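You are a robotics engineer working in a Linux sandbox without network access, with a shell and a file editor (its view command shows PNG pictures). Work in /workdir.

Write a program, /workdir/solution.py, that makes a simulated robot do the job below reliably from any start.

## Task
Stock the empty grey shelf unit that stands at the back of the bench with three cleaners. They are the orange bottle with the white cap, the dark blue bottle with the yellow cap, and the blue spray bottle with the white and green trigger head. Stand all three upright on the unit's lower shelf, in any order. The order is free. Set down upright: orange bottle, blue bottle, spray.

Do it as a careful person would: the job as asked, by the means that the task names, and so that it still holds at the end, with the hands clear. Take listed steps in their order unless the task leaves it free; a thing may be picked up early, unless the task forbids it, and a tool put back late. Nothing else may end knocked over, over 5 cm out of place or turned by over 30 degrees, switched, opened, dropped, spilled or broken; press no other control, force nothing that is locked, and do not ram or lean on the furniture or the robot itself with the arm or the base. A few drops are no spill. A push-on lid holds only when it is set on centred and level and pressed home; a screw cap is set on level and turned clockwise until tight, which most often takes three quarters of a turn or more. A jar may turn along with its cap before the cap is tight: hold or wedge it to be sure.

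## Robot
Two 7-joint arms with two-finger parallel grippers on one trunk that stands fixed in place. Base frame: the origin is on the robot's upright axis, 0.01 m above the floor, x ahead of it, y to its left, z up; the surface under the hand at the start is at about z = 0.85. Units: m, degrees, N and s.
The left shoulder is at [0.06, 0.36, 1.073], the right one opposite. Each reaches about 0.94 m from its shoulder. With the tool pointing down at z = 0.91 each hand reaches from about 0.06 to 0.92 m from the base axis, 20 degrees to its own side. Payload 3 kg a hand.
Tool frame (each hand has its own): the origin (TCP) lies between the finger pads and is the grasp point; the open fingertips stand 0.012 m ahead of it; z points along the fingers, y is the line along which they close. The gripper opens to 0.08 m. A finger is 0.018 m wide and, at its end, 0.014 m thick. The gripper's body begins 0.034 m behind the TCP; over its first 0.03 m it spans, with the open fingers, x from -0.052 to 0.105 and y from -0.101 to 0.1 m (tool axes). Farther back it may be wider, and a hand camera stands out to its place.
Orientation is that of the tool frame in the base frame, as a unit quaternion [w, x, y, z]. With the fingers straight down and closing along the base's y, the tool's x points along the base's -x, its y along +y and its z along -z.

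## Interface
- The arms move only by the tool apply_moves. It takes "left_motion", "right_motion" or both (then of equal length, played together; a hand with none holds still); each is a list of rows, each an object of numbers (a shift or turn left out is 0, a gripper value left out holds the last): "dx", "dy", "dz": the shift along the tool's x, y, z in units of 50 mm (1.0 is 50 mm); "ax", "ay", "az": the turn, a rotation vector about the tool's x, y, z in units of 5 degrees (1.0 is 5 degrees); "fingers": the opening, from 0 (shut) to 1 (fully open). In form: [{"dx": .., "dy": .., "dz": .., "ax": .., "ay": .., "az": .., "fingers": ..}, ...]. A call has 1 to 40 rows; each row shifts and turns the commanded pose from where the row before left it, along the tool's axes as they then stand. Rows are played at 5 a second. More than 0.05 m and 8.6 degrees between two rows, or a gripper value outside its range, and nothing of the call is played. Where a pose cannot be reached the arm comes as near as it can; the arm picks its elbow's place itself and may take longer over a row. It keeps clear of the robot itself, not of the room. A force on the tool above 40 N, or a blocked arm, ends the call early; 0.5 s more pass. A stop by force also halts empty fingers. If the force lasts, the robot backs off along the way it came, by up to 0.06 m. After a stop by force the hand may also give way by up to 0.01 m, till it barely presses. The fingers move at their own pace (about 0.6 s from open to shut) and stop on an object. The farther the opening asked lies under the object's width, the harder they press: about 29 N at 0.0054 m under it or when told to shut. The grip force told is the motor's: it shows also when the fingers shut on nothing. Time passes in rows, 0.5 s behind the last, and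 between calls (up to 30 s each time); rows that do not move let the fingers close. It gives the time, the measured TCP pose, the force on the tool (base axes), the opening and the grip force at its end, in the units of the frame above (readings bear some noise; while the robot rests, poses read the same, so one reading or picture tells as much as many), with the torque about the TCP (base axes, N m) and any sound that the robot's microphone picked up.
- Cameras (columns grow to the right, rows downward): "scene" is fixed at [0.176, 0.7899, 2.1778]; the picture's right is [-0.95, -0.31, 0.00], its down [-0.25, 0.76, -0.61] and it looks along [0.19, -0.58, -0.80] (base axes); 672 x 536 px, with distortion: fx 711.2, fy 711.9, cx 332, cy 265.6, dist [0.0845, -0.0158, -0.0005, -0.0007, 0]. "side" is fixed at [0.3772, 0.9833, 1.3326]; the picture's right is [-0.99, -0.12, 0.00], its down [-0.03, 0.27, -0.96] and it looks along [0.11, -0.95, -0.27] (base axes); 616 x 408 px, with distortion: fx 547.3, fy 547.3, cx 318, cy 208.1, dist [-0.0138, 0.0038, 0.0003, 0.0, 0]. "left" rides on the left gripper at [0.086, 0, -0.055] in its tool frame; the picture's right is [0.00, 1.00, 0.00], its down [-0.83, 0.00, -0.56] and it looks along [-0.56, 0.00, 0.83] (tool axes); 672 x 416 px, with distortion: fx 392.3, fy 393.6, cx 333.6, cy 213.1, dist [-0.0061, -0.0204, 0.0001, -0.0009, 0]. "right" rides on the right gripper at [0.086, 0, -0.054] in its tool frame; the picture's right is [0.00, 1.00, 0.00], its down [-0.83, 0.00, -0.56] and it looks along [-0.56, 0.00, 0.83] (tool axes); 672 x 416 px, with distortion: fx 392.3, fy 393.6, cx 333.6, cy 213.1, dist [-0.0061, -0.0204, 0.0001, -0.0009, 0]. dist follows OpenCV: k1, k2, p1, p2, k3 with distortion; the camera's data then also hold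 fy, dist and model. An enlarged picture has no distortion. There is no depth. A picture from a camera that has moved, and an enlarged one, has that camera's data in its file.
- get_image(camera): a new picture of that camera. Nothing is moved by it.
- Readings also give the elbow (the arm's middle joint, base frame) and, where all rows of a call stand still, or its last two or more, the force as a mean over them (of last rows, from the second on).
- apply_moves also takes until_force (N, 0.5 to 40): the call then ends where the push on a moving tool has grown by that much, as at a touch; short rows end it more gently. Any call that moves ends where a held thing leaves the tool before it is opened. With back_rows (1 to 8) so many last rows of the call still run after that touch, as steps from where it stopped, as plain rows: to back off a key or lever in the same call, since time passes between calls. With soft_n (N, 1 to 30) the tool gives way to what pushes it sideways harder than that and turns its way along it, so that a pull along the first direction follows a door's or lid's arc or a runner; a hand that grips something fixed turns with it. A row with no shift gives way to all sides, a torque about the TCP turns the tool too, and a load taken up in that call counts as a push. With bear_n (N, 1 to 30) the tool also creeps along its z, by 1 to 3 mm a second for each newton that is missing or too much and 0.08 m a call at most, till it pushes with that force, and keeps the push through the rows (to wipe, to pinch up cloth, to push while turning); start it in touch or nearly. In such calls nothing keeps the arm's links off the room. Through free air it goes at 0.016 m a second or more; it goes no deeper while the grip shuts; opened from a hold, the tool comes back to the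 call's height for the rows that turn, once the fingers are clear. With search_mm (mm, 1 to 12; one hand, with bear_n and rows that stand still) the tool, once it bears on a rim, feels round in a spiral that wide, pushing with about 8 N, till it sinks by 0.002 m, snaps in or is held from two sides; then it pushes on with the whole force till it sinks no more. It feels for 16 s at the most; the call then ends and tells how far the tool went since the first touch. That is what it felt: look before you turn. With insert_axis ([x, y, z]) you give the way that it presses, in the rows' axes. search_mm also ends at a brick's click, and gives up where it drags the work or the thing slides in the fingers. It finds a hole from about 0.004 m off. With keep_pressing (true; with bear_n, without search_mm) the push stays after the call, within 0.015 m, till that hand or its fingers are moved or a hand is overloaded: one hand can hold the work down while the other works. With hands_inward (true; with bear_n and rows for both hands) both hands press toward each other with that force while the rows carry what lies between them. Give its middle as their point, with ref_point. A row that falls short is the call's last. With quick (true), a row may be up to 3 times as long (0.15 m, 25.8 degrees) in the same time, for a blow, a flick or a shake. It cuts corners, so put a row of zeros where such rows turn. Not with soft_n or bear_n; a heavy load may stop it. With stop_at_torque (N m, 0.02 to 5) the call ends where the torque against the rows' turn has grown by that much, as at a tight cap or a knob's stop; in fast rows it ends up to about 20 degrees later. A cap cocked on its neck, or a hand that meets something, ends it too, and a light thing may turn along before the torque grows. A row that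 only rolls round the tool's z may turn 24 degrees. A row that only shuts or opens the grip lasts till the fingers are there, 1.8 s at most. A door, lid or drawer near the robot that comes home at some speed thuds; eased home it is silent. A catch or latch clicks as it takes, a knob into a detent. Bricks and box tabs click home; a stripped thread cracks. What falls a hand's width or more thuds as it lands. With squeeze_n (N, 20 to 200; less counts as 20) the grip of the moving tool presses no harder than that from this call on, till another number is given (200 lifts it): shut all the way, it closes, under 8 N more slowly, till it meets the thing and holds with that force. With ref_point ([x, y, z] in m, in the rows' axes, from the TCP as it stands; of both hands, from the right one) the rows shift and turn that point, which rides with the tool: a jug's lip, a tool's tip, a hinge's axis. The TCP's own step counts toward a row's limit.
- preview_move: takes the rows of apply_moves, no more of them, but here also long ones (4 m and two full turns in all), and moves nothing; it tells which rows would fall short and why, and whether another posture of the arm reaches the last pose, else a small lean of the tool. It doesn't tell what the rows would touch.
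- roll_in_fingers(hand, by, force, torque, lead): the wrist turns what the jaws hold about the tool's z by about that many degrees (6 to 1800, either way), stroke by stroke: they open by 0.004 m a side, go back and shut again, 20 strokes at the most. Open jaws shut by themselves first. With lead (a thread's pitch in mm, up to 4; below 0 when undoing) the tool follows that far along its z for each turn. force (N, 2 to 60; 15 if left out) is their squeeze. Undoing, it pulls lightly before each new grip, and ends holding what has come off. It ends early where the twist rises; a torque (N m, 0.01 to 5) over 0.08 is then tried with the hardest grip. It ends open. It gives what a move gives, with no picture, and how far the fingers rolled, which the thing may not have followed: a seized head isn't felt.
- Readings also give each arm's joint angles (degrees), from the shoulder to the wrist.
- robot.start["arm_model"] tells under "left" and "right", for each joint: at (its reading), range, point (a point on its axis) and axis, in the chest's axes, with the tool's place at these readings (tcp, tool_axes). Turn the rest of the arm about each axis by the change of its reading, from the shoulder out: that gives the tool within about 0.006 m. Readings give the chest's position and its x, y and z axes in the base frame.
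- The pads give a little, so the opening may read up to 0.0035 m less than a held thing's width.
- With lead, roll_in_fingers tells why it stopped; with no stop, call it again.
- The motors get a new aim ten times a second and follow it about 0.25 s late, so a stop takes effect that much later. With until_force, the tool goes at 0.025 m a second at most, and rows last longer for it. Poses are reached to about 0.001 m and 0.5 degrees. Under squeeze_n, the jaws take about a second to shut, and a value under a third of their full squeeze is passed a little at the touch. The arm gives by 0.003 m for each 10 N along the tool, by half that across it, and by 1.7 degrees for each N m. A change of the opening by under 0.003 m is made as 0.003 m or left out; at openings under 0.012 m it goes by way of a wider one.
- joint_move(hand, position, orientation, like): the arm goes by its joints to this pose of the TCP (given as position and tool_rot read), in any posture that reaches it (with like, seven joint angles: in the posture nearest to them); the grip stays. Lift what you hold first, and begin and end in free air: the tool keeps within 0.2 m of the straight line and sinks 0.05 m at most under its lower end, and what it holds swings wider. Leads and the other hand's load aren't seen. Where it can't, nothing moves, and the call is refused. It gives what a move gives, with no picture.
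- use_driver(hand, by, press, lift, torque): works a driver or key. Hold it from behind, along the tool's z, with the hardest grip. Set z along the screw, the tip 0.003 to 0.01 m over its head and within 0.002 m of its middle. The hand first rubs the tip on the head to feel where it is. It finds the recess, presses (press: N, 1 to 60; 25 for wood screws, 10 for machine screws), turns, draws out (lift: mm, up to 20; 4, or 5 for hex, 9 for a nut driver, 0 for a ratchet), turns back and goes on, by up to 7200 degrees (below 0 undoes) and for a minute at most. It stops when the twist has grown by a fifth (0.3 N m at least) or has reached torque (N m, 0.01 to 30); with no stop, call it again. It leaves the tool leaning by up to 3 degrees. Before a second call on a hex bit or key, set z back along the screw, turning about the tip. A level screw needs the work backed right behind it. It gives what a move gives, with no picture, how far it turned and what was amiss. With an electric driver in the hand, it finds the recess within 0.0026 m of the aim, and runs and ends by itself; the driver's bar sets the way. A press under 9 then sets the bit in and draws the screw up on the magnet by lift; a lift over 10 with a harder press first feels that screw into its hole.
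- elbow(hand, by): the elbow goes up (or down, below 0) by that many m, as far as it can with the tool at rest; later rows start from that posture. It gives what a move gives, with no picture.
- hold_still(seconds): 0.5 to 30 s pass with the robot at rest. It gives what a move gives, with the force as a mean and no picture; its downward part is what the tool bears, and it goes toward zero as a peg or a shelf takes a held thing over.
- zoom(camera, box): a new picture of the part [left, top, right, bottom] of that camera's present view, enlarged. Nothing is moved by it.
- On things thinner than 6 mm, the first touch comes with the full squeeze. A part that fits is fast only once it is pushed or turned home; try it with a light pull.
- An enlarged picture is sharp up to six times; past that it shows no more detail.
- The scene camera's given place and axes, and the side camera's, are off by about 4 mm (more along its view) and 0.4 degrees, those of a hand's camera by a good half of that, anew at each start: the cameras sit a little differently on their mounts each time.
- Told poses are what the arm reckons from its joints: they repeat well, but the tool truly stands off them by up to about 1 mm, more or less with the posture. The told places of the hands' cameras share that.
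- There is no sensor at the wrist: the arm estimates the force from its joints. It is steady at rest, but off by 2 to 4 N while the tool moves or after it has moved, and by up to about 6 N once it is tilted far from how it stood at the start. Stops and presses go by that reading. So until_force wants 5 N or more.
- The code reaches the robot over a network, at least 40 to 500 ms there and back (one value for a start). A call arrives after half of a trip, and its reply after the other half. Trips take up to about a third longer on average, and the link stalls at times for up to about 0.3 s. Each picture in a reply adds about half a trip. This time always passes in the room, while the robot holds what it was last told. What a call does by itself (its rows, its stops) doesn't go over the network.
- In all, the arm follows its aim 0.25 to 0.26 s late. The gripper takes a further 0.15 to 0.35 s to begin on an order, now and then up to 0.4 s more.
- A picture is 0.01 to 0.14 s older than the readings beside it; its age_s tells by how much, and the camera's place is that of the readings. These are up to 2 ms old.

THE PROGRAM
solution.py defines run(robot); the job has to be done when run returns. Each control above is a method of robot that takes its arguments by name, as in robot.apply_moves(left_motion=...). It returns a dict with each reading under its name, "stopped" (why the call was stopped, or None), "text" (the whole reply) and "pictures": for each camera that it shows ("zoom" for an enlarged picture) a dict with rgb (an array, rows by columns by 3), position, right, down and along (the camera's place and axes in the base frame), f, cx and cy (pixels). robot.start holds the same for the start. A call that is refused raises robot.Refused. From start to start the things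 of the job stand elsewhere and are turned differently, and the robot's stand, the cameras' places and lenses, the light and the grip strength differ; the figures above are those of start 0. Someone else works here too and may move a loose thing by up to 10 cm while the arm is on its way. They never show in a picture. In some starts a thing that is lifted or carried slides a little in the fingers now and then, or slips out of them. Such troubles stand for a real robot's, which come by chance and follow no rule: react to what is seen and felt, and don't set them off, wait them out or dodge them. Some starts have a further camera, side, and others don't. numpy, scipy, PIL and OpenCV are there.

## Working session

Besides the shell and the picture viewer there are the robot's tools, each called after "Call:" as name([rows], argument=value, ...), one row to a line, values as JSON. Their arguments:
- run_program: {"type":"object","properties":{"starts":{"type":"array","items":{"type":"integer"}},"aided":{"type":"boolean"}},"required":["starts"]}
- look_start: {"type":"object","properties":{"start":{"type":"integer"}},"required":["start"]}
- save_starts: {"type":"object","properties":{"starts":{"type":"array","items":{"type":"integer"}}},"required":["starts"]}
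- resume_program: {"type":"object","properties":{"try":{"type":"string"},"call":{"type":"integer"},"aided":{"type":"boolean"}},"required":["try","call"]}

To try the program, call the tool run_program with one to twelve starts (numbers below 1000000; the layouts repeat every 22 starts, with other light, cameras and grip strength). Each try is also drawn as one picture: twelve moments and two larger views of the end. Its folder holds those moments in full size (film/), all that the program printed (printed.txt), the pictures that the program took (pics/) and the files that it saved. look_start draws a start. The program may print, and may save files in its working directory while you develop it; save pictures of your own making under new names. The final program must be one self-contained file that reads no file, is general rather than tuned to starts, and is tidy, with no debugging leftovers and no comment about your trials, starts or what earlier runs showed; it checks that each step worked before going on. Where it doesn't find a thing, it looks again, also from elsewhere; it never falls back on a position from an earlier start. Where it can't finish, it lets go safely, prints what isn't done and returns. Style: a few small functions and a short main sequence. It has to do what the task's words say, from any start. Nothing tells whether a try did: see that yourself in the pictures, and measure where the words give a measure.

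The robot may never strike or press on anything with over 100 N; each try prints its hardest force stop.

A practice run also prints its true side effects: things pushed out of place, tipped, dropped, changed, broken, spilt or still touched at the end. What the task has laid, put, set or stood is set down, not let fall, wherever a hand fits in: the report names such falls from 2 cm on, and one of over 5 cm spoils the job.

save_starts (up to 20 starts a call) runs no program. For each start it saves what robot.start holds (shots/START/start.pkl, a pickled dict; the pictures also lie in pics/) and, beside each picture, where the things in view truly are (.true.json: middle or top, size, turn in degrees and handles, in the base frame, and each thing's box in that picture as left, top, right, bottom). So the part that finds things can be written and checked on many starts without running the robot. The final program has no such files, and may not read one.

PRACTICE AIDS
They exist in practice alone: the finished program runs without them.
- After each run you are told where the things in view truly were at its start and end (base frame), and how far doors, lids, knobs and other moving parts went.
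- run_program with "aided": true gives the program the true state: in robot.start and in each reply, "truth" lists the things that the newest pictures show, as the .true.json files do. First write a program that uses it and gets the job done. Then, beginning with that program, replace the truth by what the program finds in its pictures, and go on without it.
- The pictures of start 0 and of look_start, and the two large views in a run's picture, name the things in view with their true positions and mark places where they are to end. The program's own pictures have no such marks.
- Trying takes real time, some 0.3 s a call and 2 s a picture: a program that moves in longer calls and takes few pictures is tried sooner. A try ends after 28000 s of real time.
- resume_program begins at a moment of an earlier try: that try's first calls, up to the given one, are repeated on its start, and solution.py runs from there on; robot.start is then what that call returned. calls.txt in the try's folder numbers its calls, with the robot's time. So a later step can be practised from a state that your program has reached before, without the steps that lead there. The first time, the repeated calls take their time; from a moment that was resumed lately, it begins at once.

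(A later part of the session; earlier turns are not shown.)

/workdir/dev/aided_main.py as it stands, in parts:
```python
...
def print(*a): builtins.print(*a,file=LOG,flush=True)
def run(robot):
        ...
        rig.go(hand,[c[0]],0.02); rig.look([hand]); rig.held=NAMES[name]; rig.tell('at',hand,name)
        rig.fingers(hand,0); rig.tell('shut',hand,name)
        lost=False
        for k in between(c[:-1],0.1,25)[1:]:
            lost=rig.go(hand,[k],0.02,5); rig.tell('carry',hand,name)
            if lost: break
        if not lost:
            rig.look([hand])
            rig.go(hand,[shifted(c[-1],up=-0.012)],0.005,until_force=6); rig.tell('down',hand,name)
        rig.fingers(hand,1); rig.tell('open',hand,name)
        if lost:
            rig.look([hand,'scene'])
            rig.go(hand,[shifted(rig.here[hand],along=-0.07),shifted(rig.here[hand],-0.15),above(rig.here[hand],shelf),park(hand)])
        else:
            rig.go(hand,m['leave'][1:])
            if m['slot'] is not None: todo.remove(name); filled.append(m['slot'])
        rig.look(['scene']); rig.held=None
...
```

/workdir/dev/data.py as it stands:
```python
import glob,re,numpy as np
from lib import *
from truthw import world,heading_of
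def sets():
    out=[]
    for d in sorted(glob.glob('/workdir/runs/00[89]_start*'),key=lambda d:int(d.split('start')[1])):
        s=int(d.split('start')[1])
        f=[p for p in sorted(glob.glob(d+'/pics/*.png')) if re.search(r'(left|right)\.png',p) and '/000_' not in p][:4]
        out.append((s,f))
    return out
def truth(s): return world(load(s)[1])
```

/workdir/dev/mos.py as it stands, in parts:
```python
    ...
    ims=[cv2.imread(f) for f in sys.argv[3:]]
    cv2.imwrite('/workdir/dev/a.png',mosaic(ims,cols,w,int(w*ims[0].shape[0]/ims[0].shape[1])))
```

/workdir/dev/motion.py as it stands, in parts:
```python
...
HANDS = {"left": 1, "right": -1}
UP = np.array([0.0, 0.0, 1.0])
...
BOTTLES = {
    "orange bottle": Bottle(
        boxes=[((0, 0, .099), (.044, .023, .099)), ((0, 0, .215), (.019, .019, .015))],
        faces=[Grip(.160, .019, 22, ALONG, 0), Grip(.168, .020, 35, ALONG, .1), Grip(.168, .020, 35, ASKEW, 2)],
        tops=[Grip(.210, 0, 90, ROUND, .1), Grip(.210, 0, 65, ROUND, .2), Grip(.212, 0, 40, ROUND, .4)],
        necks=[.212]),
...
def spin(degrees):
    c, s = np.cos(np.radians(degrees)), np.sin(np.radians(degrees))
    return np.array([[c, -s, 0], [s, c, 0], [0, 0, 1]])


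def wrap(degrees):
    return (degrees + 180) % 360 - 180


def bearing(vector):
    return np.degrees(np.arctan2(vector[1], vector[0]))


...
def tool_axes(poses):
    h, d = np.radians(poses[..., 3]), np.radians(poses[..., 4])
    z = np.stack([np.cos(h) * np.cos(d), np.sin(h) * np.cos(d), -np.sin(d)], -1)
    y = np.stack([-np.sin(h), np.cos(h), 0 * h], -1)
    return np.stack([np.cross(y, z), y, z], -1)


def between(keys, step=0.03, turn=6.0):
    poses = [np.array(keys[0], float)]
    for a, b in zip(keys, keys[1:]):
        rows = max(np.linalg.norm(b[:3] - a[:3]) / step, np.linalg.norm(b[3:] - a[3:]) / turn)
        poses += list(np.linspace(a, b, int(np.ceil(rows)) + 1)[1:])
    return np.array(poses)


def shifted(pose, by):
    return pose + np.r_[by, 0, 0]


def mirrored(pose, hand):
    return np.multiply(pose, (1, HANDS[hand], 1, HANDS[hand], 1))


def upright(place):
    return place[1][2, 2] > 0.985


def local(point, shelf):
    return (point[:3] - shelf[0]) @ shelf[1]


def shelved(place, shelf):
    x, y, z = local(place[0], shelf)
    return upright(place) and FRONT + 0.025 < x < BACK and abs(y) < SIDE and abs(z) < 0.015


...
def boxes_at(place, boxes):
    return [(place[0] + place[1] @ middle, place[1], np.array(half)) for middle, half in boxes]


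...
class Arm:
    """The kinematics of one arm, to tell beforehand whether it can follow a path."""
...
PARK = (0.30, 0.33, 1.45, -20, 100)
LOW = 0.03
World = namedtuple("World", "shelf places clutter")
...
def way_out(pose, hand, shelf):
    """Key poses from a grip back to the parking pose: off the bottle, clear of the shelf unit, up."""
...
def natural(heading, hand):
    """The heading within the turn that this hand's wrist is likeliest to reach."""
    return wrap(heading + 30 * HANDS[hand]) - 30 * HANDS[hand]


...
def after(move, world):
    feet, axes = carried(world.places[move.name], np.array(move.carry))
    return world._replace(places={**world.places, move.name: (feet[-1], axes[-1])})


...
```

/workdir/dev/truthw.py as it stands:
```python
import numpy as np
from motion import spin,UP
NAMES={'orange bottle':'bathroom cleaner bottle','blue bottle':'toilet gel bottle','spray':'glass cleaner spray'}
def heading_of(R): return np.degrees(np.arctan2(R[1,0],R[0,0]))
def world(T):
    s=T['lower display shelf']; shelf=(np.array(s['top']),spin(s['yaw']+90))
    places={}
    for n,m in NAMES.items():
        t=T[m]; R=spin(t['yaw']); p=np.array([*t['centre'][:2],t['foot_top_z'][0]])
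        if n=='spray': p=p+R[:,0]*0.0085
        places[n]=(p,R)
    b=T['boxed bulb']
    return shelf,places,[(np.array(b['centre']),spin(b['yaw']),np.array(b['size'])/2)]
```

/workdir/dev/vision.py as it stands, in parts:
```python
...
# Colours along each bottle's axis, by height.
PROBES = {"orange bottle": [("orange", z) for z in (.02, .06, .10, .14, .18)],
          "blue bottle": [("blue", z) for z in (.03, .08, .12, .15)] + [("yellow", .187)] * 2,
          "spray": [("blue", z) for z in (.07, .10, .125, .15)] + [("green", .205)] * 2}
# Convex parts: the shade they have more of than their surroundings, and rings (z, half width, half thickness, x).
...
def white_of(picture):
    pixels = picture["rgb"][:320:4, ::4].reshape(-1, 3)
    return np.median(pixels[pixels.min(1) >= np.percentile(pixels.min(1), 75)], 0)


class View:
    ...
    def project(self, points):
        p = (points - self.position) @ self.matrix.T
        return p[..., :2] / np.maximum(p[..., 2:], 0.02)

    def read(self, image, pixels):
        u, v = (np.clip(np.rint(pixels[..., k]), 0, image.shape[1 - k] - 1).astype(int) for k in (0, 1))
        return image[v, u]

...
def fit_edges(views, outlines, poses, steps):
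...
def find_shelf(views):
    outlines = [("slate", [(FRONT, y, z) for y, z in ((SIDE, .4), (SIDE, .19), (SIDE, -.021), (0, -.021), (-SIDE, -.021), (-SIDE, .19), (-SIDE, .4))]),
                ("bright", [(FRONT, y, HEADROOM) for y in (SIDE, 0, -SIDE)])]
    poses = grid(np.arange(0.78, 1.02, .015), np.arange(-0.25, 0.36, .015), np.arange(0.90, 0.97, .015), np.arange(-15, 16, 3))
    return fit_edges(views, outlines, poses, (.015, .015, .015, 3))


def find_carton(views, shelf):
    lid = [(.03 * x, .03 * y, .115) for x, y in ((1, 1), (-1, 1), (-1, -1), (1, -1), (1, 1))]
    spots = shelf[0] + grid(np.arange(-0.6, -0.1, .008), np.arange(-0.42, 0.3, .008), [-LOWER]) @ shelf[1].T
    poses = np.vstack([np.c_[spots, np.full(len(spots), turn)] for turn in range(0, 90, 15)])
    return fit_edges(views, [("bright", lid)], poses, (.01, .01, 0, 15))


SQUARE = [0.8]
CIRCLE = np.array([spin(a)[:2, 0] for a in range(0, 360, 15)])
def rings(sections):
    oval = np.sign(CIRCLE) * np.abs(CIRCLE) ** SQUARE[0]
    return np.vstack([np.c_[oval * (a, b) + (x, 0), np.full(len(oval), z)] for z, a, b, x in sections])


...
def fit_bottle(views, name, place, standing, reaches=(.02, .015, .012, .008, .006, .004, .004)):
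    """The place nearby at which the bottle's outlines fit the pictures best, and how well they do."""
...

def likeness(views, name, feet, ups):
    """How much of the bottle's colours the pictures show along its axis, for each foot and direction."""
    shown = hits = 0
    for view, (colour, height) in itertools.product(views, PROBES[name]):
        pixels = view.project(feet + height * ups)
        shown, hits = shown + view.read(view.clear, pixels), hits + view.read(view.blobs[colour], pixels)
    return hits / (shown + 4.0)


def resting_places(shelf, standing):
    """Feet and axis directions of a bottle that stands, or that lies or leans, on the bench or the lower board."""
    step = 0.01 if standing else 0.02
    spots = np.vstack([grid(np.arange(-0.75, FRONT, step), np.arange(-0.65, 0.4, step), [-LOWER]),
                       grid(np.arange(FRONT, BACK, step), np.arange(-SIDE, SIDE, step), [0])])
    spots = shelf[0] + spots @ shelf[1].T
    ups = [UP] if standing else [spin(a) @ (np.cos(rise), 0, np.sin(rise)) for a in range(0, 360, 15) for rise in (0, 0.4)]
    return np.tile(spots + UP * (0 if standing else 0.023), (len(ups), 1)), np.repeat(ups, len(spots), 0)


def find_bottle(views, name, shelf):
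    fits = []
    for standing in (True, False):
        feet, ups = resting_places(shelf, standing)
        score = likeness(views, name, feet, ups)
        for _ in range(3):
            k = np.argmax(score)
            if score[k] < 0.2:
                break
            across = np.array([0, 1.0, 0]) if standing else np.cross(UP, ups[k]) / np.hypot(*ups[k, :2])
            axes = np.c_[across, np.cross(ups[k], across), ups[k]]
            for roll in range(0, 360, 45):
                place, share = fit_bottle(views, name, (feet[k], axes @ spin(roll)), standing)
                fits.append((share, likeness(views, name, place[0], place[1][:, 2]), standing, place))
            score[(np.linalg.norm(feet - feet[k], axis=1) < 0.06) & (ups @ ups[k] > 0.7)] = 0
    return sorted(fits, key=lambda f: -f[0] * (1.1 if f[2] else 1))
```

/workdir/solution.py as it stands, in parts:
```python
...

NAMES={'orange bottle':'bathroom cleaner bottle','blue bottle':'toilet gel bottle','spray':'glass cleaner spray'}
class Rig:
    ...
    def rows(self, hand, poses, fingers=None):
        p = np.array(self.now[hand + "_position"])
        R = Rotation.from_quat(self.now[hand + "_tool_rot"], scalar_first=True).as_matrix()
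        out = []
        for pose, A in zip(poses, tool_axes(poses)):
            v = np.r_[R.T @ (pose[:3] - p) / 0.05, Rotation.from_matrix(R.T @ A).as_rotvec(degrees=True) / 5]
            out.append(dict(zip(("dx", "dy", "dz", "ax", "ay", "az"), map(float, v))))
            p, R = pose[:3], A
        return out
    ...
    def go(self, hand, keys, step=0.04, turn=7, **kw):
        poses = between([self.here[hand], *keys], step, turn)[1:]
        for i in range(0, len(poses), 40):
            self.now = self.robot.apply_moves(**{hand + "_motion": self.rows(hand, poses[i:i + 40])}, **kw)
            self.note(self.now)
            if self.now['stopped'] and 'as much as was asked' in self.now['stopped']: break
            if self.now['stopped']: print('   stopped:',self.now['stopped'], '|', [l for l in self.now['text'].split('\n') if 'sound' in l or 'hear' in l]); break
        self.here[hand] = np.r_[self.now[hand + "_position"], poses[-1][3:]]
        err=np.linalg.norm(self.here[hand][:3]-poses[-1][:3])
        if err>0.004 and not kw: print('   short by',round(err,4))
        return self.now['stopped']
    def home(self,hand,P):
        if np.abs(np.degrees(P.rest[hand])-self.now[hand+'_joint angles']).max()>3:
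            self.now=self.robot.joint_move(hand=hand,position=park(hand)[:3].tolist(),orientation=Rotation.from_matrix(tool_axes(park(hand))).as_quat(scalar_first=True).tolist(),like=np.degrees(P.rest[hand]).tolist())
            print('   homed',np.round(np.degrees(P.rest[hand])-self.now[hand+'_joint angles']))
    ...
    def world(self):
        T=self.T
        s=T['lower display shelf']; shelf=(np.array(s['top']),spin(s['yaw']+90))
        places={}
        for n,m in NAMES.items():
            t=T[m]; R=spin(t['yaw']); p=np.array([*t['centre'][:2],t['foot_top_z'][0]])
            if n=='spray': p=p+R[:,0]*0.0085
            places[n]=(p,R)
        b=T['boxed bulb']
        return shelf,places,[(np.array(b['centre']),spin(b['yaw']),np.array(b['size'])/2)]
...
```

```bash
cd /workdir/runs; for s in 0 3 6 8; do echo == $s; cut -c1-150 008_start$s/log.txt | grep -v -E "^   (at|open|end|homed|short)" | sed 's/grip=[0-9.]* //; s/ F=.*//' | head -48; done
```

```text
== 0
spray right 0.0 [ 0.41 -0.04  0.96  1.   22.  ] [8.60e-01 2.00e-02 1.03e+00 3.00e+00 2.20e+01]
   shut     t=19.6 rel=[ 9.  0. 21.] yaw=0 tilt=0 gap=0.045
   carry    t=20.8 rel=[ 8.  0. 21.] yaw=-1 tilt=0 gap=0.045
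   carry    t=22.4 rel=[ 8. -0. 22.] yaw=0 tilt=1 gap=0.045
   carry    t=24.0 rel=[ 9.  0. 21.] yaw=0 tilt=1 gap=0.045
   carry    t=25.6 rel=[ 8.  0. 21.] yaw=-1 tilt=0 gap=0.045
   carry    t=27.2 rel=[ 9.  0. 22.] yaw=-1 tilt=0 gap=0.045
   carry    t=28.8 rel=[ 9.  0. 21.] yaw=0 tilt=0 gap=0.045
   carry    t=30.4 rel=[ 8. -0. 22.] yaw=0 tilt=1 gap=0.045
   carry    t=32.0 rel=[ 9. -0. 22.] yaw=0 tilt=0 gap=0.0453
   down     t=34.7 rel=[12.  0. 19.] yaw=0 tilt=3 gap=0.0444
orange bottle left 0.125 [ 0.35  0.15  1.02 33.   35.  ] [ 0.86  0.15  1.09 -5.   35.  ]
   shut     t=52.0 rel=[ 20.  -0. -54.] yaw=0 tilt=0 gap=0.0426
   carry    t=53.2 rel=[ 20.   0. -54.] yaw=0 tilt=0 gap=0.0426
   carry    t=55.2 rel=[ 20.   0. -55.] yaw=0 tilt=0 gap=0.0426
   carry    t=57.9 rel=[ 20.   0. -59.] yaw=0 tilt=4 gap=0.0417
   carry    t=60.2 rel=[ 20.  -0. -63.] yaw=0 tilt=6 gap=0.0408
   carry    t=62.0 rel=[ 20.   0. -63.] yaw=0 tilt=6 gap=0.0408
   carry    t=63.8 rel=[ 20.   0. -63.] yaw=0 tilt=6 gap=0.0408
   carry    t=65.6 rel=[ 21.   1. -65.] yaw=0 tilt=7 gap=0.0405
   carry    t=67.3 rel=[ 21.  -0. -65.] yaw=0 tilt=7 gap=0.0405
   carry    t=69.1 rel=[ 20.  -0. -66.] yaw=0 tilt=7 gap=0.0405
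   down     t=71.3 rel=[ 21.  -1. -65.] yaw=1 tilt=7 gap=0.0405
blue bottle left None [   0.27   -0.3     1.03 -118.     40.  ] [  0.68  -0.1    1.03 -86.    40.  ]
   shut     t=91.0 rel=[ -0.  -1. -90.] yaw=120 tilt=0 gap=0.0294
   carry    t=92.2 rel=[ -1.  -0. -90.] yaw=120 tilt=1 gap=0.0294
   carry    t=94.0 rel=[ -0.  -0. -90.] yaw=120 tilt=0 gap=0.0294
   carry    t=95.8 rel=[ -0.  -0. -90.] yaw=119 tilt=0 gap=0.0294
   carry    t=98.4 rel=[ -1.  -0. -90.] yaw=120 tilt=0 gap=0.0294
   carry    t=100.2 rel=[ -1.   0. -90.] yaw=119 tilt=0 gap=0.0294
   carry    t=102.0 rel=[  1.  -0. -90.] yaw=119 tilt=0 gap=0.0294
   down     t=105.0 rel=[ -1.  -0. -91.] yaw=120 tilt=1 gap=0.0294
blue bottle right -0.125 [ 0.67 -0.11  0.96 34.   35.  ] [ 0.86 -0.11  1.03 23.   35.  ]
   shut     t=123.1 rel=[ 20.   0. -17.] yaw=0 tilt=0 gap=0.0426
   carry    t=124.3 rel=[ 20.  -0. -17.] yaw=0 tilt=0 gap=0.0426
   carry    t=125.7 rel=[ 20.   0. -17.] yaw=0 tilt=0 gap=0.0426
   carry    t=127.3 rel=[ 22.   0. -20.] yaw=0 tilt=3 gap=0.042
   carry    t=128.9 rel=[ 22.   0. -21.] yaw=0 tilt=3 gap=0.042
   carry    t=131.2 rel=[ 22.  -0. -21.] yaw=0 tilt=3 gap=0.042
   down     t=133.9 rel=[ 21.   0. -20.] yaw=1 tilt=2 gap=0.042
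left over []
== 3
spray left None [  0.7   -0.08   1.11 -30.    65.  ] [7.10e-01 2.00e-02 1.11e+00 4.10e+01 6.50e+01]
   shut     t=16.6 rel=[  -8.    1. -113.] yaw=0 tilt=0 gap=0.0241
   stopped: stopped in row 2 (left hand): the held thing left the tool; the commanded pose is now the measured one | []
   carry    t=17.8 rel=[  -2.    5. -144.] yaw=0 tilt=2 gap=0.0
spray left None [  0.71  -0.08   1.11 -30.    65.  ] [7.10e-01 2.00e-02 1.11e+00 4.10e+01 6.50e+01]
   shut     t=34.5 rel=[  -9.    0. -114.] yaw=0 tilt=0 gap=0.0241
   carry    t=35.5 rel=[  -9.    0. -114.] yaw=0 tilt=0 gap=0.0241
   carry    t=37.2 rel=[  -8.    1. -114.] yaw=0 tilt=0 gap=0.0241
   carry    t=38.8 rel=[  -8.    0. -115.] yaw=-0 tilt=0 gap=0.0241
   carry    t=40.4 rel=[  -9.   -0. -114.] yaw=0 tilt=0 gap=0.0241
   down     t=43.0 rel=[  -8.    0. -114.] yaw=0 tilt=0 gap=0.0241
spray right 0.0 [ 0.69  0.    0.97 41.   35.  ] [8.80e-01 2.00e-02 1.04e+00 5.00e+01 3.50e+01]
   shut     t=58.5 rel=[15.  0. 24.] yaw=0 tilt=0 gap=0.0442
   carry    t=59.9 rel=[23. -0. -2.] yaw=1 tilt=10 gap=0.0398
   stopped: stopped in row 3 (right hand): the held thing left the tool; the commanded pose is now the measured one | []
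   carry    t=61.3 rel=[ 39. -19. -70.] yaw=91 tilt=70 gap=0.0
TOPPLED
left over ['orange bottle', 'blue bottle', 'spray']
== 6
orange bottle left None [  0.42   0.1    1.06 -84.    65.  ] [  0.71   0.     1.06 -52.    65.  ]
   shut     t=13.8 rel=[  0.   0. -97.] yaw=-180 tilt=0 gap=0.036
   carry    t=14.8 rel=[  0.   0. -96.] yaw=-180 tilt=0 gap=0.036
   carry    t=16.2 rel=[  1.   0. -96.] yaw=-180 tilt=1 gap=0.036
   carry    t=18.0 rel=[  0.   1. -96.] yaw=-180 tilt=1 gap=0.036
   carry    t=19.6 rel=[  0.  -0. -96.] yaw=-180 tilt=0 gap=0.036
   carry    t=21.0 rel=[  1.   1. -96.] yaw=-180 tilt=1 gap=0.036
   down     t=23.6 rel=[ -0.   0. -96.] yaw=-180 tilt=0 gap=0.036
orange bottle left 0.0 [ 6.90e-01  1.00e-02  1.01e+00 -5.20e+01  2.20e+01] [ 8.80e-01  2.00e-02  1.08e+00 -3.10e+01  2.20e+01]
   shut     t=39.1 rel=[ 18.   0. -47.] yaw=-180 tilt=0 gap=0.0432
   carry    t=40.2 rel=[ 17.   1. -47.] yaw=-180 tilt=1 gap=0.0432
   carry    t=41.4 rel=[ 18.   0. -47.] yaw=-180 tilt=1 gap=0.0432
   carry    t=43.0 rel=[ 18.  -0. -47.] yaw=-180 tilt=0 gap=0.0432
   carry    t=44.4 rel=[ 18.   0. -46.] yaw=-180 tilt=1 gap=0.0432
   carry    t=45.8 rel=[ 18.   0. -47.] yaw=-180 tilt=1 gap=0.0432
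   down     t=48.2 rel=[ 18.   0. -46.] yaw=-180 tilt=0 gap=0.0432
spray right None [  0.53  -0.27   1.1  -22.    65.  ] [ 0.71  0.    1.1  38.   65.  ]
   shut     t=62.3 rel=[   9.   -0. -114.] yaw=-180 tilt=0 gap=0.024
   stopped: stopped in row 2 (right hand): the held thing left the tool; the commanded pose is now the measured one | []
   carry    t=63.4 rel=[   8.   -1. -144.] yaw=-180 tilt=0 gap=0.0
spray right None [  0.53  -0.27   1.1  -22.    65.  ] [ 0.71  0.    1.1  38.   65.  ]
   shut     t=77.1 rel=[   8.    0. -113.] yaw=-180 tilt=0 gap=0.024
   carry    t=78.1 rel=[   8.    1. -113.] yaw=-180 tilt=0 gap=0.024
   carry    t=79.7 rel=[   8.    0. -113.] yaw=-180 tilt=0 gap=0.024
   carry    t=81.3 rel=[   7.    0. -113.] yaw=-180 tilt=0 gap=0.024
   carry    t=82.9 rel=[   7.    1. -114.] yaw=-180 tilt=0 gap=0.024
   carry    t=84.6 rel=[   8.    1. -113.] yaw=-180 tilt=0 gap=0.024
   down     t=87.1 rel=[   8.    1. -114.] yaw=-180 tilt=0 gap=0.024
spray right -0.125 [ 6.9e-01 -1.0e-02  9.6e-01  3.8e+01  3.5e+01] [ 0.88 -0.12  1.03 27.   35.  ]
   shut     t=102.8 rel=[32. -0. 24.] yaw=-180 tilt=0 gap=0.0441
   carry    t=104.0 rel=[32.  1. 24.] yaw=-180 tilt=1 gap=0.0441
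   carry    t=105.5 rel=[31.  1. 25.] yaw=-180 tilt=1 gap=0.0441
   carry    t=106.9 rel=[31.  1. 24.] yaw=-180 tilt=1 gap=0.0441
   carry    t=108.3 rel=[31.  0. 24.] yaw=179 tilt=0 gap=0.0441
   carry    t=109.7 rel=[32.  1. 25.] yaw=-180 tilt=0 gap=0.0441
   carry    t=111.1 rel=[32.  1. 24.] yaw=-180 tilt=1 gap=0.0441
   down     t=113.5 rel=[31.  1. 24.] yaw=-180 tilt=1 gap=0.0441
blue bottle left None [ 3.50e-01  3.00e-02  9.60e-01 -1.23e+02  2.20e+01] [  0.69   0.14   0.96 -52.    22.  ]
   shut     t=131.3 rel=[ 13.  -0. -18.] yaw=-180 tilt=0 gap=0.0435
   carry    t=132.3 rel=[ 13.  -0. -17.] yaw=-180 tilt=1 gap=0.0435
   carry    t=133.9 rel=[ 12.  -0. -17.] yaw=-180 tilt=0 gap=0.0435
   carry    t=135.5 rel=[ 14.  -0. -20.] yaw=180 tilt=1 gap=0.0429
   carry    t=137.1 rel=[ 17.   0. -24.] yaw=180 tilt=4 gap=0.0423
   carry    t=138.7 rel=[ 17.   1. -25.] yaw=-180 tilt=4 gap=0.0423
   down     t=140.8 rel=[ 17.   0. -24.] yaw=-180 tilt=4 gap=0.0423
blue bottle left 0.125 [  0.69   0.14   0.96 -52.    35.  ] [  0.87   0.14   1.03 -21.    35.  ]
   shut     t=155.4 rel=[ 19.  -1. -18.] yaw=-180 tilt=0 gap=0.0426
   carry    t=156.4 rel=[ 19.  -0. -17.] yaw=-180 tilt=1 gap=0.0426
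== 8
spray right None [ 0.67 -0.2   1.11  5.   65.  ] [ 6.90e-01 -1.00e-02  1.11e+00  3.60e+01  6.50e+01]
   shut     t=16.2 rel=[  -7.    0. -114.] yaw=-1 tilt=0 gap=0.024
   carry    t=17.2 rel=[  -7.   -1. -114.] yaw=0 tilt=0 gap=0.024
   carry    t=18.8 rel=[  -8.   -0. -114.] yaw=-0 tilt=0 gap=0.024
   carry    t=20.5 rel=[  -7.   -2. -114.] yaw=0 tilt=0 gap=0.024
   down     t=22.9 rel=[  -8.   -1. -114.] yaw=0 tilt=0 gap=0.024
spray right 0.0 [ 6.7e-01 -2.0e-02  9.7e-01  3.6e+01  3.5e+01] [ 8.60e-01 -2.00e-02  1.04e+00  3.50e+01  3.50e+01]
   shut     t=38.7 rel=[14. -0. 24.] yaw=0 tilt=0 gap=0.0444
   carry    t=39.7 rel=[14.  0. 24.] yaw=0 tilt=1 gap=0.0444
   stopped: stopped in row 3 (right hand): the held thing left the tool; the commanded pose is now the measured one | []
   carry    t=41.1 rel=[ 55. -33. -59.] yaw=77 tilt=65 gap=0.0264
TOPPLED
left over ['orange bottle', 'blue bottle', 'spray']
```

```bash
cd /workdir/dev; export OMP_NUM_THREADS=1
python - <<'E'
s=open('vision.py').read()
s=s.replace("SQUARE = [0.8]\nCIRCLE = np.array([spin(a)[:2, 0] for a in range(0, 360, 15)])\ndef rings(sections):\n    oval = np.sign(CIRCLE) * np.abs(CIRCLE) ** SQUARE[0]\n    return np.vstack([np.c_[oval * (a, b) + (x, 0), np.full(len(oval), z)] for z, a, b, x in sections])",
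"""def rings(sections):
    circle = np.c_[np.cos(np.arange(24) * np.pi / 12), np.sin(np.arange(24) * np.pi / 12)]
    oval = np.sign(circle) * np.abs(circle) ** 0.8
    return np.vstack([np.c_[oval * (a, b) + (x, 0), np.full(len(oval), z)] for z, a, b, x in sections])""")
s=s.replace('''PROBES = {"orange bottle": [("orange", z) for z in (.02, .06, .10, .14, .18)],
          "blue bottle": [("blue", z) for z in (.03, .08, .12, .15)] + [("yellow", .187)] * 2,
          "spray": [("blue", z) for z in (.07, .10, .125, .15)] + [("green", .205)] * 2}''',
'''PROBES = {"orange bottle": {"orange": (.02, .06, .10, .14, .18)},
          "blue bottle": {"blue": (.03, .08, .12, .15), "yellow": (.187,)},
          "spray": {"blue": (.07, .10, .125, .15), "green": (.205,)}}''')
a=s.index("def likeness"); b=s.index("def resting_places")
s=s[:a]+'''def likeness(views, name, feet, ups):
    """How much of the bottle's colours the pictures show along its axis, for each foot and direction."""
    shares = []
    for colour, heights in PROBES[name].items():
        shown = hits = 0
        for view, height in itertools.product(views, heights):
            pixels = view.project(feet + height * ups)
            shown, hits = shown + view.read(view.clear, pixels) / len(heights), hits + view.read(view.blobs[colour], pixels)
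        shares.append(hits / len(heights) / (shown + 0.7))
    return np.prod(shares, 0) ** (1 / len(shares))


'''+s[b:]
a=s.index("def find_bottle")
s=s[:a]+'''def candidates(views, name, shelf, standing):
    """Fits of the bottle, with their scores, from the places where its colours show best."""
    feet, ups = resting_places(shelf, standing)
    score = likeness(views, name, feet, ups)
    for _ in range(2):
        k = np.argmax(score)
        if score[k] > 0.15:
            across = np.array([0, 1.0, 0]) if standing else np.cross(UP, ups[k]) / np.hypot(*ups[k, :2])
            axes = np.c_[across, np.cross(ups[k], across), ups[k]]
            for roll in range(0, 360, 45):
                place, clarity = fit_bottle(views, name, (feet[k], axes @ spin(roll)), standing)
                yield clarity * np.sqrt(likeness(views, name, place[0], place[1][:, 2])) * (1.1 if standing else 1), place
            score[(np.linalg.norm(feet - feet[k], axis=1) < 0.06) & (ups @ ups[k] > 0.7)] = 0


def find_bottles(views, shelf):
    places = {}
    for name in BOTTLES:
        fits = [fit for standing in (True, False) for fit in candidates(views, name, shelf, standing)]
        score, place = max(fits, key=lambda fit: fit[0], default=(0, None))
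        if score > 0.1:
            places[name] = place
    return places
'''
open('vision.py','w').write(s)
E
cat > tbot.py <<'E'
import sys,time
from data import *
from vision import *
np.set_printoptions(precision=0,suppress=True,linewidth=150)
for s,fs in sets()[int(sys.argv[1])::2]:
    shelf,places,cl=truth(s); t0=time.time()
    views=[View(p,white_of(p)) for p in map(loadpic,fs)]
    sh,q=find_shelf(views); out=[]
    for n in places:
        F=sorted([f for st in (True,False) for f in candidates(views,n,sh,st)],key=lambda f:-f[0])
        if not F: out.append(n[:3]+' none'); continue
        a,pl=F[0]; other=[f[0] for f in F if np.linalg.norm(f[1][0]-places[n][0])>0.03]
        out.append(f"{n[:3]} {'S' if pl[1][2,2]>.99999 else 'L'} {(pl[0]-places[n][0])[:2]*1000} {(heading_of(pl[1])-heading_of(places[n][1])+(90 if n!='spray' else 180))%(180 if n!='spray' else 360)-(90 if n!='spray' else 180):3.0f} q{a:.2f} o{max(other+[0]):.2f}")
    print(s,f'{time.time()-t0:.0f}s',' | '.join(out),flush=True)
E
(timeout 560 python tbot.py 0 > o1.txt &  timeout 560 python tbot.py 1 > o2.txt; wait); cat o1.txt o2.txt
```

```text
0 3s ora S [ 2. -5.]   8 q0.40 o0.17 | blu S [-1. -2.]  -2 q0.22 o0.04 | spr S [-2. -4.]  -0 q0.22 o0.06
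2 3s ora S [-4.  4.]  -3 q0.38 o0.13 | blu S [-2.  3.]  -6 q0.29 o0.13 | spr S [-5.  3.]  -1 q0.36 o0.10
4 3s ora S [-0. -2.]   1 q0.38 o0.11 | blu S [-1. -4.]   5 q0.47 o0.21 | spr S [-1. -2.]  -0 q0.49 o0.14
6 3s ora S [ 1. -3.]   0 q0.39 o0.12 | blu S [ 2. -3.]   1 q0.38 o0.11 | spr S [ 1. -3.]  -0 q0.26 o0.11
8 3s ora S [ 4. -5.]  -6 q0.39 o0.13 | blu S [ 2. -4.]   1 q0.38 o0.16 | spr S [-5. -2.]   1 q0.40 o0.09
10 3s ora S [-3.  2.]  -3 q0.41 o0.16 | blu S [0. 1.]   1 q0.45 o0.23 | spr S [-0.  3.]  -1 q0.44 o0.11
12 3s ora S [ 0. -2.]  -4 q0.38 o0.12 | blu S [ 0. -2.]   2 q0.37 o0.12 | spr S [-1. -1.]   0 q0.38 o0.08
14 3s ora S [-0. -4.]   4 q0.41 o0.15 | blu L [-76. 131.] -68 q0.04 o0.04 | spr S [-2. -2.]  -0 q0.24 o0.06
16 3s ora S [1. 0.]   3 q0.36 o0.10 | blu S [ 2. -0.]  -0 q0.38 o0.13 | spr S [ 2. -1.]  -3 q0.30 o0.18
18 3s ora S [8. 1.] -11 q0.33 o0.17 | blu S [ 0. -1.]   5 q0.48 o0.28 | spr S [ 3. -3.]  -2 q0.32 o0.10
20 3s ora S [ 2. -2.]  -2 q0.44 o0.12 | blu S [ 2. -2.]   0 q0.44 o0.19 | spr S [ 2. -3.]  -1 q0.35 o0.07
1 3s ora S [-1.  0.]  -5 q0.43 o0.11 | blu S [-2. -1.]   3 q0.34 o0.10 | spr S [-0. -2.]   1 q0.45 o0.12
3 3s ora S [1. 1.]  -0 q0.41 o0.12 | blu S [2. 3.]   0 q0.46 o0.15 | spr S [-2.  2.]  -1 q0.46 o0.10
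5 3s ora S [-1.  1.]  -5 q0.43 o0.16 | blu S [4. 1.]   1 q0.45 o0.26 | spr S [3. 2.]  -3 q0.39 o0.11
7 3s ora S [-2. -0.]  -1 q0.36 o0.14 | blu S [-1. -1.]   0 q0.37 o0.09 | spr S [-1.  0.]  -1 q0.43 o0.12
9 3s ora S [1. 3.]   4 q0.43 o0.21 | blu S [-2.  3.]   3 q0.27 o0.07 | spr S [-1.  1.]  -2 q0.39 o0.10
11 3s ora S [ 2. -2.]  -5 q0.46 o0.23 | blu S [ 1. -3.]   2 q0.54 o0.20 | spr S [ 1. -1.]   0 q0.45 o0.14
13 3s ora S [-1. -3.]   1 q0.39 o0.09 | blu S [-2.  0.]   1 q0.27 o0.14 | spr S [-2. -2.]  -1 q0.36 o0.11
15 3s ora S [-1.  1.]   4 q0.37 o0.20 | blu S [-3. -3.]  -3 q0.29 o0.11 | spr S [-1. -2.]   2 q0.26 o0.14
17 3s ora S [-4.  1.]  -3 q0.45 o0.13 | blu S [ 2. -0.]  -2 q0.38 o0.16 | spr S [-3. -0.]   1 q0.43 o0.12
19 3s ora S [ 2. -0.]   8 q0.38 o0.15 | blu S [-2. -1.]  -3 q0.55 o0.19 | spr S [-1. -2.]   2 q0.33 o0.10
21 3s ora S [ 1. -1.]  -4 q0.41 o0.19 | blu S [ 3. -1.]   2 q0.46 o0.15 | spr S [ 0. -4.]   0 q0.24 o0.05
```

```bash
cd /workdir/dev; export OMP_NUM_THREADS=1
cat > main.py <<'E'
from vision import *

# ---------------------------------------------------------------- acting

SURVEY = [(0.28, 0.30, 1.52, -42, 84), (0.44, 0.40, 1.50, -88, 85), (0.42, 0.22, 1.42, -18, 72)]
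ELSEWHERE = [(0.50, 0.20, 1.37, -10, 62), (0.38, 0.20, 1.47, -10, 103), (0.40, 0.30, 1.47, 40, 90)]


class Rig:
    """The robot with its latest readings, moved in tool poses."""

    def __init__(self, robot):
        self.robot, self.now, self.whites = robot, robot.start, {}
        self.arms = {hand: Arm(robot.start, hand) for hand in HANDS}

    def frame(self, hand):
        w, *xyz = self.now[hand + "_tool_rot"]
        return np.array(self.now[hand + "_position"]), Rotation.from_quat([*xyz, w]).as_matrix()

    def pose(self, hand):
        position, axes = self.frame(hand)
        heading = natural(bearing(axes[:, 1]) - 90, hand)
        ahead, _, rise = axes[:, 2] @ spin(heading)
        return np.r_[position, heading, bearing((ahead, -rise))]

    def gap(self, hand):
        return self.now[hand + "_finger_gap"]

    def play(self, paths, **options):
        """Moves each hand through its poses; returns why that was stopped, if it was."""
        for first in range(0, max(map(len, paths.values())), 39):
            motions = {}
            for hand, poses in paths.items():
                (position, axes), rows, poses = self.frame(hand), [], poses[first:first + 39]
                for pose, aim in zip(poses, tool_axes(poses)):
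                    step = np.r_[(pose[:3] - position) @ axes / 0.05, Rotation.from_matrix(axes.T @ aim).as_rotvec(degrees=True) / 5]
                    rows.append(dict(zip(("dx", "dy", "dz", "ax", "ay", "az"), step.tolist())))
                    position, axes = pose[:3], aim
                motions[hand + "_motion"] = rows + [{"dx": 0}]
            self.now = self.robot.apply_moves(**motions, **options)
            if self.now["stopped"]:
                return self.now["stopped"]

    def go(self, hand, keys, step=0.04, turn=7, **options):
        return self.play({hand: between([self.pose(hand), *keys], step, turn)[1:]}, **options)

    def both_to(self, pose):
        ends = {hand: [self.pose(hand), mirrored(pose, hand)] for hand in HANDS}
        rows = max(len(between(keys, 0.04, 7)) for keys in ends.values())
        return self.play({hand: np.linspace(*keys, rows + 1)[1:] for hand, keys in ends.items()})

    def fingers(self, hand, opening):
        self.now = self.robot.apply_moves(**{hand + "_motion": [{"fingers": opening}]})

    def home(self, hand):
        """Parks the arm in the posture that its moves are planned from."""
        rest, park = np.degrees(self.arms[hand].rest), mirrored(PARK, hand)
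        if np.abs(rest - self.now[hand + "_joint angles"]).max() > 3:
            *xyz, w = Rotation.from_matrix(tool_axes(park)).as_quat().tolist()
            self.now = self.robot.joint_move(hand=hand, position=park[:3].tolist(), orientation=[w, *xyz], like=rest.tolist())

    def look(self, hand):
        picture = self.robot.get_image(camera=hand)["pictures"][hand]
        return View(picture, self.whites.setdefault(hand, white_of(picture)))


def survey(rig, shelf=None):
    """Looks the bench and the shelf over, from further places if something is missed. Returns the world and the views."""
    views = []
    for poses in (SURVEY, ELSEWHERE):
        for pose in poses:
            rig.both_to(pose)
            views += [rig.look(hand) for hand in HANDS]
        shelf = shelf or find_shelf(views)
        places = find_bottles(views, shelf) if shelf else {}
        if len(places) == len(BOTTLES):
            break
    rig.both_to(PARK)
    return World(shelf, places, find_carton(views, shelf) if shelf else []), views


def take(rig, move, world, views):
    """Goes to the bottle, checks that it is still there and grips it. Returns the way to carry it, or None."""
    name, hand, (grip, *carry), _ = move
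    back, out, up, _ = way_out(grip, hand, world.shelf)
    rig.home(hand)
    if rig.go(hand, [up, out, back]):
        return None
    close, seen = rig.look(hand), world.places[name]
    if not still_there(close, name, seen):
        return None
    error = (fit_bottle(views + [close], name, seen, upright(seen), (.008, .006, .004, .004))[0][0] - seen[0]) * (1, 1, 0)
    if rig.go(hand, [shifted(back, error), shifted(grip, error)], 0.02):
        return None
    rig.fingers(hand, 0)
    if 0.015 < rig.gap(hand) < 0.055:
        return [shifted(carry[0], error), *carry[1:]]


def bring(rig, hand, carry, shelf):
    """Carries the held bottle and sets it down by feel; at once, if it slides while low over the bench."""
    width, low = rig.gap(hand), carry[0][2] + 0.003
    for pose in between(carry[:-1], 0.13, 30):
        if rig.go(hand, [pose], 0.02, 5):
            break
        if abs(rig.gap(hand) - width) > 0.0025 and pose[2] < low:
            break
    for _ in range(2):
        if rig.gap(hand) > 0.01 and rig.pose(hand)[2] > min(carry[-1][2], low - LOW) + 0.008:
            rig.go(hand, [shifted(rig.pose(hand), -0.13 * UP)], 0.005, until_force=8)


def let_go(rig, hand, shelf):
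    rig.fingers(hand, 1)
    back, *rest = way_out(rig.pose(hand), hand, shelf)
    rig.go(hand, [back], 0.02)
    rig.go(hand, rest)


def run(robot):
    rig = Rig(robot)
    world, views = survey(rig)
    for _ in range(20):
        move = world.shelf and next_move(world, rig.arms)
        if not move:
            break
        carry = take(rig, move, world, views)
        if carry:
            bring(rig, move.hand, carry, world.shelf)
        let_go(rig, move.hand, world.shelf)
        world, views = survey(rig, world.shelf)
    missing = [name for name in BOTTLES if name not in world.places or not shelved(world.places[name], world.shelf)]
    print("Not on the lower shelf: " + ", ".join(missing) if missing else "All three cleaners stand on the lower shelf.")
E
python - <<'E'
s=open('vision.py').read()
s=s.replace("    return fit_edges(views, outlines, poses, (.015, .015, .015, 3))","    place, support = fit_edges(views, outlines, poses, (.015, .015, .015, 3))\n    return place if support > 0.1 else None")
s=s.replace('''    return fit_edges(views, [("bright", lid)], poses, (.01, .01, 0, 15))''','''    place, support = fit_edges(views, [("bright", lid)], poses, (.01, .01, 0, 15))
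    return boxes_at(place, [((0, 0, .0575), (.03, .03, .0575))]) if support > 0.1 else []''')
s+='''

def still_there(view, name, place):
    return True
'''
open('vision.py','w').write(s)
E
cat > hooks.py <<'E'

# ---------------------------------------------------------------- DEV HOOKS
import pickle, time, traceback
NAMES={'orange bottle':'bathroom cleaner bottle','blue bottle':'toilet gel bottle','spray':'glass cleaner spray'}
LOG=open('log.txt','w'); TRUE={}; EVENTS=[]; STATE={'held':None,'hand':None,'calls':0}
np.set_printoptions(precision=0,suppress=True,linewidth=200)
def log(*a): print(*a,file=LOG,flush=True)
class Spy:
    def __init__(self,robot):
        self.r=robot; self.start=robot.start; self.Refused=robot.Refused; self.note(robot.start)
    def note(self,r):
        for t in r.get('truth',[]):
            o=TRUE.get(t['name'])
            if o and 'size' in t and 'centre' in t and 'cap' not in t['name'] and 'trigger' not in t['name'] and np.linalg.norm(np.subtract(o['centre'],t['centre']))>0.003 and t['name']!=NAMES.get(STATE['held']):
                log('   MOVED',t['name'],o['centre'],o['yaw'],'->',t['centre'],t['yaw'],t.get('tilt'),'t',r.get('time'))
            TRUE[t['name']]=t
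    def __getattr__(self,k):
        f=getattr(self.r,k)
        def call(**kw):
            r=f(**kw); STATE['calls']+=1; self.note(r)
            if r.get('stopped') and 'as much as was asked' not in r['stopped']: log('   STOP call',STATE['calls'],r['stopped'][:90])
            if k=='joint_move': log('   homed')
            if k=='apply_moves' and STATE['held'] and STATE['hand']+'_motion' in kw:
                h=STATE['hand']; t=TRUE.get(NAMES[STATE['held']]); s=f"   c{STATE['calls']} t={r['time']} z={r[h+'_position'][2]:.3f} gap={r[h+'_finger_gap']:.4f} Fz={r[h+'_ft_force'][2]}"
                if t:
                    w,*xyz=r[h+'_tool_rot']; A=Rotation.from_quat([*xyz,w]).as_matrix(); hd=bearing(A[:,1])-90
                    s+=f" rel={spin(hd).T@(np.array(t['centre'])-r[h+'_position'])*1000} yaw={wrap(t['yaw']-hd):.0f} tilt={t['tilt']}"
                log(s+(' touch' if r['stopped'] and 'until_force' in kw else ''))
            return r
        return call
def true_foot(n):
    t=TRUE[NAMES[n]]; p=np.array([*t['centre'][:2],t['foot_top_z'][0]])
    return p+(spin(t['yaw'])[:,0]*0.0085 if n=='spray' else 0)
_View=View
class View(_View):
    def __init__(self,p,w): super().__init__(p,w); self.picture,self.white=p,w
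def dump(kind,**kw):
    EVENTS.append(kind); pickle.dump(dict(kw,truth=dict(TRUE)),open(f'ev{len(EVENTS):02d}_{kind}.pkl','wb'))
def pack(views): return [({**v.picture,'rgb':cv2.imencode('.png',v.picture['rgb'])[1]},v.white) for v in views]
_survey,_take,_let_go,_next_move,_run,_still=survey,take,let_go,next_move,run,still_there
def survey(rig,shelf=None):
    W,views=_survey(rig,shelf); dump('survey',views=pack(views),world=tuple(W)); out=[]
    for n in BOTTLES:
        if n not in W.places: out.append(n[:3]+' NOT FOUND'); continue
        p=W.places[n]; s=f"{n[:3]} {'SHELF' if shelved(p,W.shelf) else 'up' if upright(p) else 'FALLEN'} {local(p[0],W.shelf)*1000}"
        if TRUE:
            t=TRUE[NAMES[n]]
            if t['tilt']<5: s+=f" err{(p[0]-true_foot(n))*1000} {(bearing(p[1][:,0])-t['yaw']+90)%180-90:.0f}"
            else: s+=f" tilt {np.degrees(np.arccos(min(1,p[1][2,2]))):.0f} true {t['tilt']} err{(p[0]+p[1][:,2]*t['size'][2]/2-t['centre'])*1000}"
        out.append(s)
    if TRUE and W.clutter: out.append(f"box{(W.clutter[0][0]-TRUE['boxed bulb']['centre'])[:2]*1000}")
    log(f'SURVEY c{STATE["calls"]} ev{len(EVENTS)} n={len(views)}',' | '.join(out)); return W,views
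def next_move(W,arms):
    t0=time.time(); m=_next_move(W,arms)
    if m: c=m.carry; log(f"MOVE {m.name} {m.hand} h{c[0][3]:.0f}>{c[-1][3]:.0f} d{c[0][4]:.0f}>{c[-1][4]:.0f} z{c[0][2]:.3f} cost {m.cost:.2f} to {local(after(m,W).places[m.name][0],W.shelf)*1000} {time.time()-t0:.0f}s")
    return m
def still_there(view,name,place):
    dump('close',views=pack([view]),name=name,place=place); r=_still(view,name,place); STATE['held']=name
    if not r: log('   NOT THERE')
    return r
def take(rig,move,W,views):
    STATE['hand']=move.hand; return _take(rig,move,W,views)
def let_go(rig,hand,shelf):
    _let_go(rig,hand,shelf); STATE['held']=None
def run(robot):
    try: _run(Spy(robot))
    except Exception: log(traceback.format_exc()); raise
E
cat > build.py <<'E'
import sys,re
parts=[open('/workdir/dev/'+f).read() for f in ('motion.py','vision.py','main.py')]
s='\n\n'.join(re.sub(r'^from (motion|vision) import \*\n\n','',p) for p in parts)
for f in sys.argv[1:]: s+=open('/workdir/dev/'+f).read()
open('/workdir/solution.py','w').write(s); print(len(s.split('\n')),'lines')
E
python build.py hooks.py
```

```text
771 lines
```

Call:
run_program(starts=[0,4], aided=true)

```text
start 0: the program ran to its end; ended at 273 s after 133 calls; force stops 0; side effects: none; picture: runs/012_start0/film.png
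truly, at the start (base frame, m): bathroom cleaner bottle middle [0.37, 0.163, 0.963], turned 33.0 degrees; lower display shelf top [0.886, 0.024, 0.92], turned -91.0 degrees; toilet gel bottle middle [0.271, -0.296, 0.944], turned 2.0 degrees; glass cleaner spray middle [0.422, -0.036, 0.979], turned 1.0 degrees; bathroom cleaner cap middle [0.37, 0.163, 1.065], turned 33.0 degrees; front glass spray trigger middle [0.39, -0.036, 1.063], turned to -0.0 degrees (shut 0.0, open 20.0); toilet gel cap middle [0.271, -0.296, 1.045], turned 2.0 degrees; boxed bulb middle [0.67, -0.284, 0.908], turned -79.0 degrees; print key middle [0.715, -0.425, 0.952], slid to -0.0 (shut 0.0, open 0.002)
truly, at the end (base frame, m): bathroom cleaner bottle middle [0.873, 0.14, 1.033], turned -7.0 degrees; lower display shelf top [0.886, 0.024, 0.92], turned -91.0 degrees; toilet gel bottle middle [0.873, -0.104, 1.014], turned 22.0 degrees; glass cleaner spray middle [0.865, 0.022, 1.049], turned 3.0 degrees
truly, parts that move: front glass spray trigger turns from 0 (shut) to 20 (open) degrees: -0 at the start, -0 to -0 on the way, -0 at the end; print key slides from 0 (shut) to 2 (open) mm: -0 at the start, -0 to -0 on the way, -0 at the end; left bench drawer slides from 0 (shut) to 330 (open) mm: 0 at the start, 0 to 0 on the way, 0 at the end; clear key slides from 0 (shut) to 2 (open) mm: -0 at the start, -0 to -0 on the way, -0 at the end; labeller roll lid turns from 0 (shut) to 105 (open) degrees: -0 at the start, -0 to -0 on the way, -0 at the end
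All three cleaners stand on the lower shelf.

start 4: the program ran to its end; ended at 252 s after 134 calls; force stops 0; side effects: none; picture: runs/012_start4/film.png
truly, at the start (base frame, m): bathroom cleaner bottle middle [0.406, 0.186, 0.963], turned 54.0 degrees; lower display shelf top [0.889, 0.05, 0.92], turned -88.0 degrees; toilet gel bottle middle [0.529, -0.272, 0.944], turned 107.0 degrees; glass cleaner spray middle [0.741, 0.005, 0.979], turned -96.0 degrees; bathroom cleaner cap middle [0.406, 0.186, 1.065], turned 54.0 degrees; toilet gel cap middle [0.529, -0.272, 1.045], turned 107.0 degrees; front glass spray trigger middle [0.744, 0.036, 1.064], turned to -0.0 degrees (shut 0.0, open 20.0); boxed bulb middle [0.695, -0.203, 0.908], turned -76.0 degrees
truly, at the end (base frame, m): bathroom cleaner bottle middle [0.884, -0.078, 1.034], turned 26.0 degrees; lower display shelf top [0.889, 0.05, 0.92], turned -88.0 degrees; toilet gel bottle middle [0.875, 0.172, 1.014], turned 154.0 degrees; glass cleaner spray middle [0.873, 0.053, 1.049], turned -33.0 degrees
truly, parts that move: front glass spray trigger turns from 0 (shut) to 20 (open) degrees: -0 at the start, -0 to -0 on the way, -0 at the end; left bench drawer slides from 0 (shut) to 330 (open) mm: 0 at the start, 0 to 0 on the way, 0 at the end; print key slides from 0 (shut) to 2 (open) mm: -0 at the start, -0 to -0 on the way, -0 at the end; clear key slides from 0 (shut) to 2 (open) mm: -0 at the start, -0 to -0 on the way, -0 at the end; labeller roll lid turns from 0 (shut) to 105 (open) degrees: -0 at the start, -0 to -0 on the way, -0 at the end
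All three cleaners stand on the lower shelf.
```

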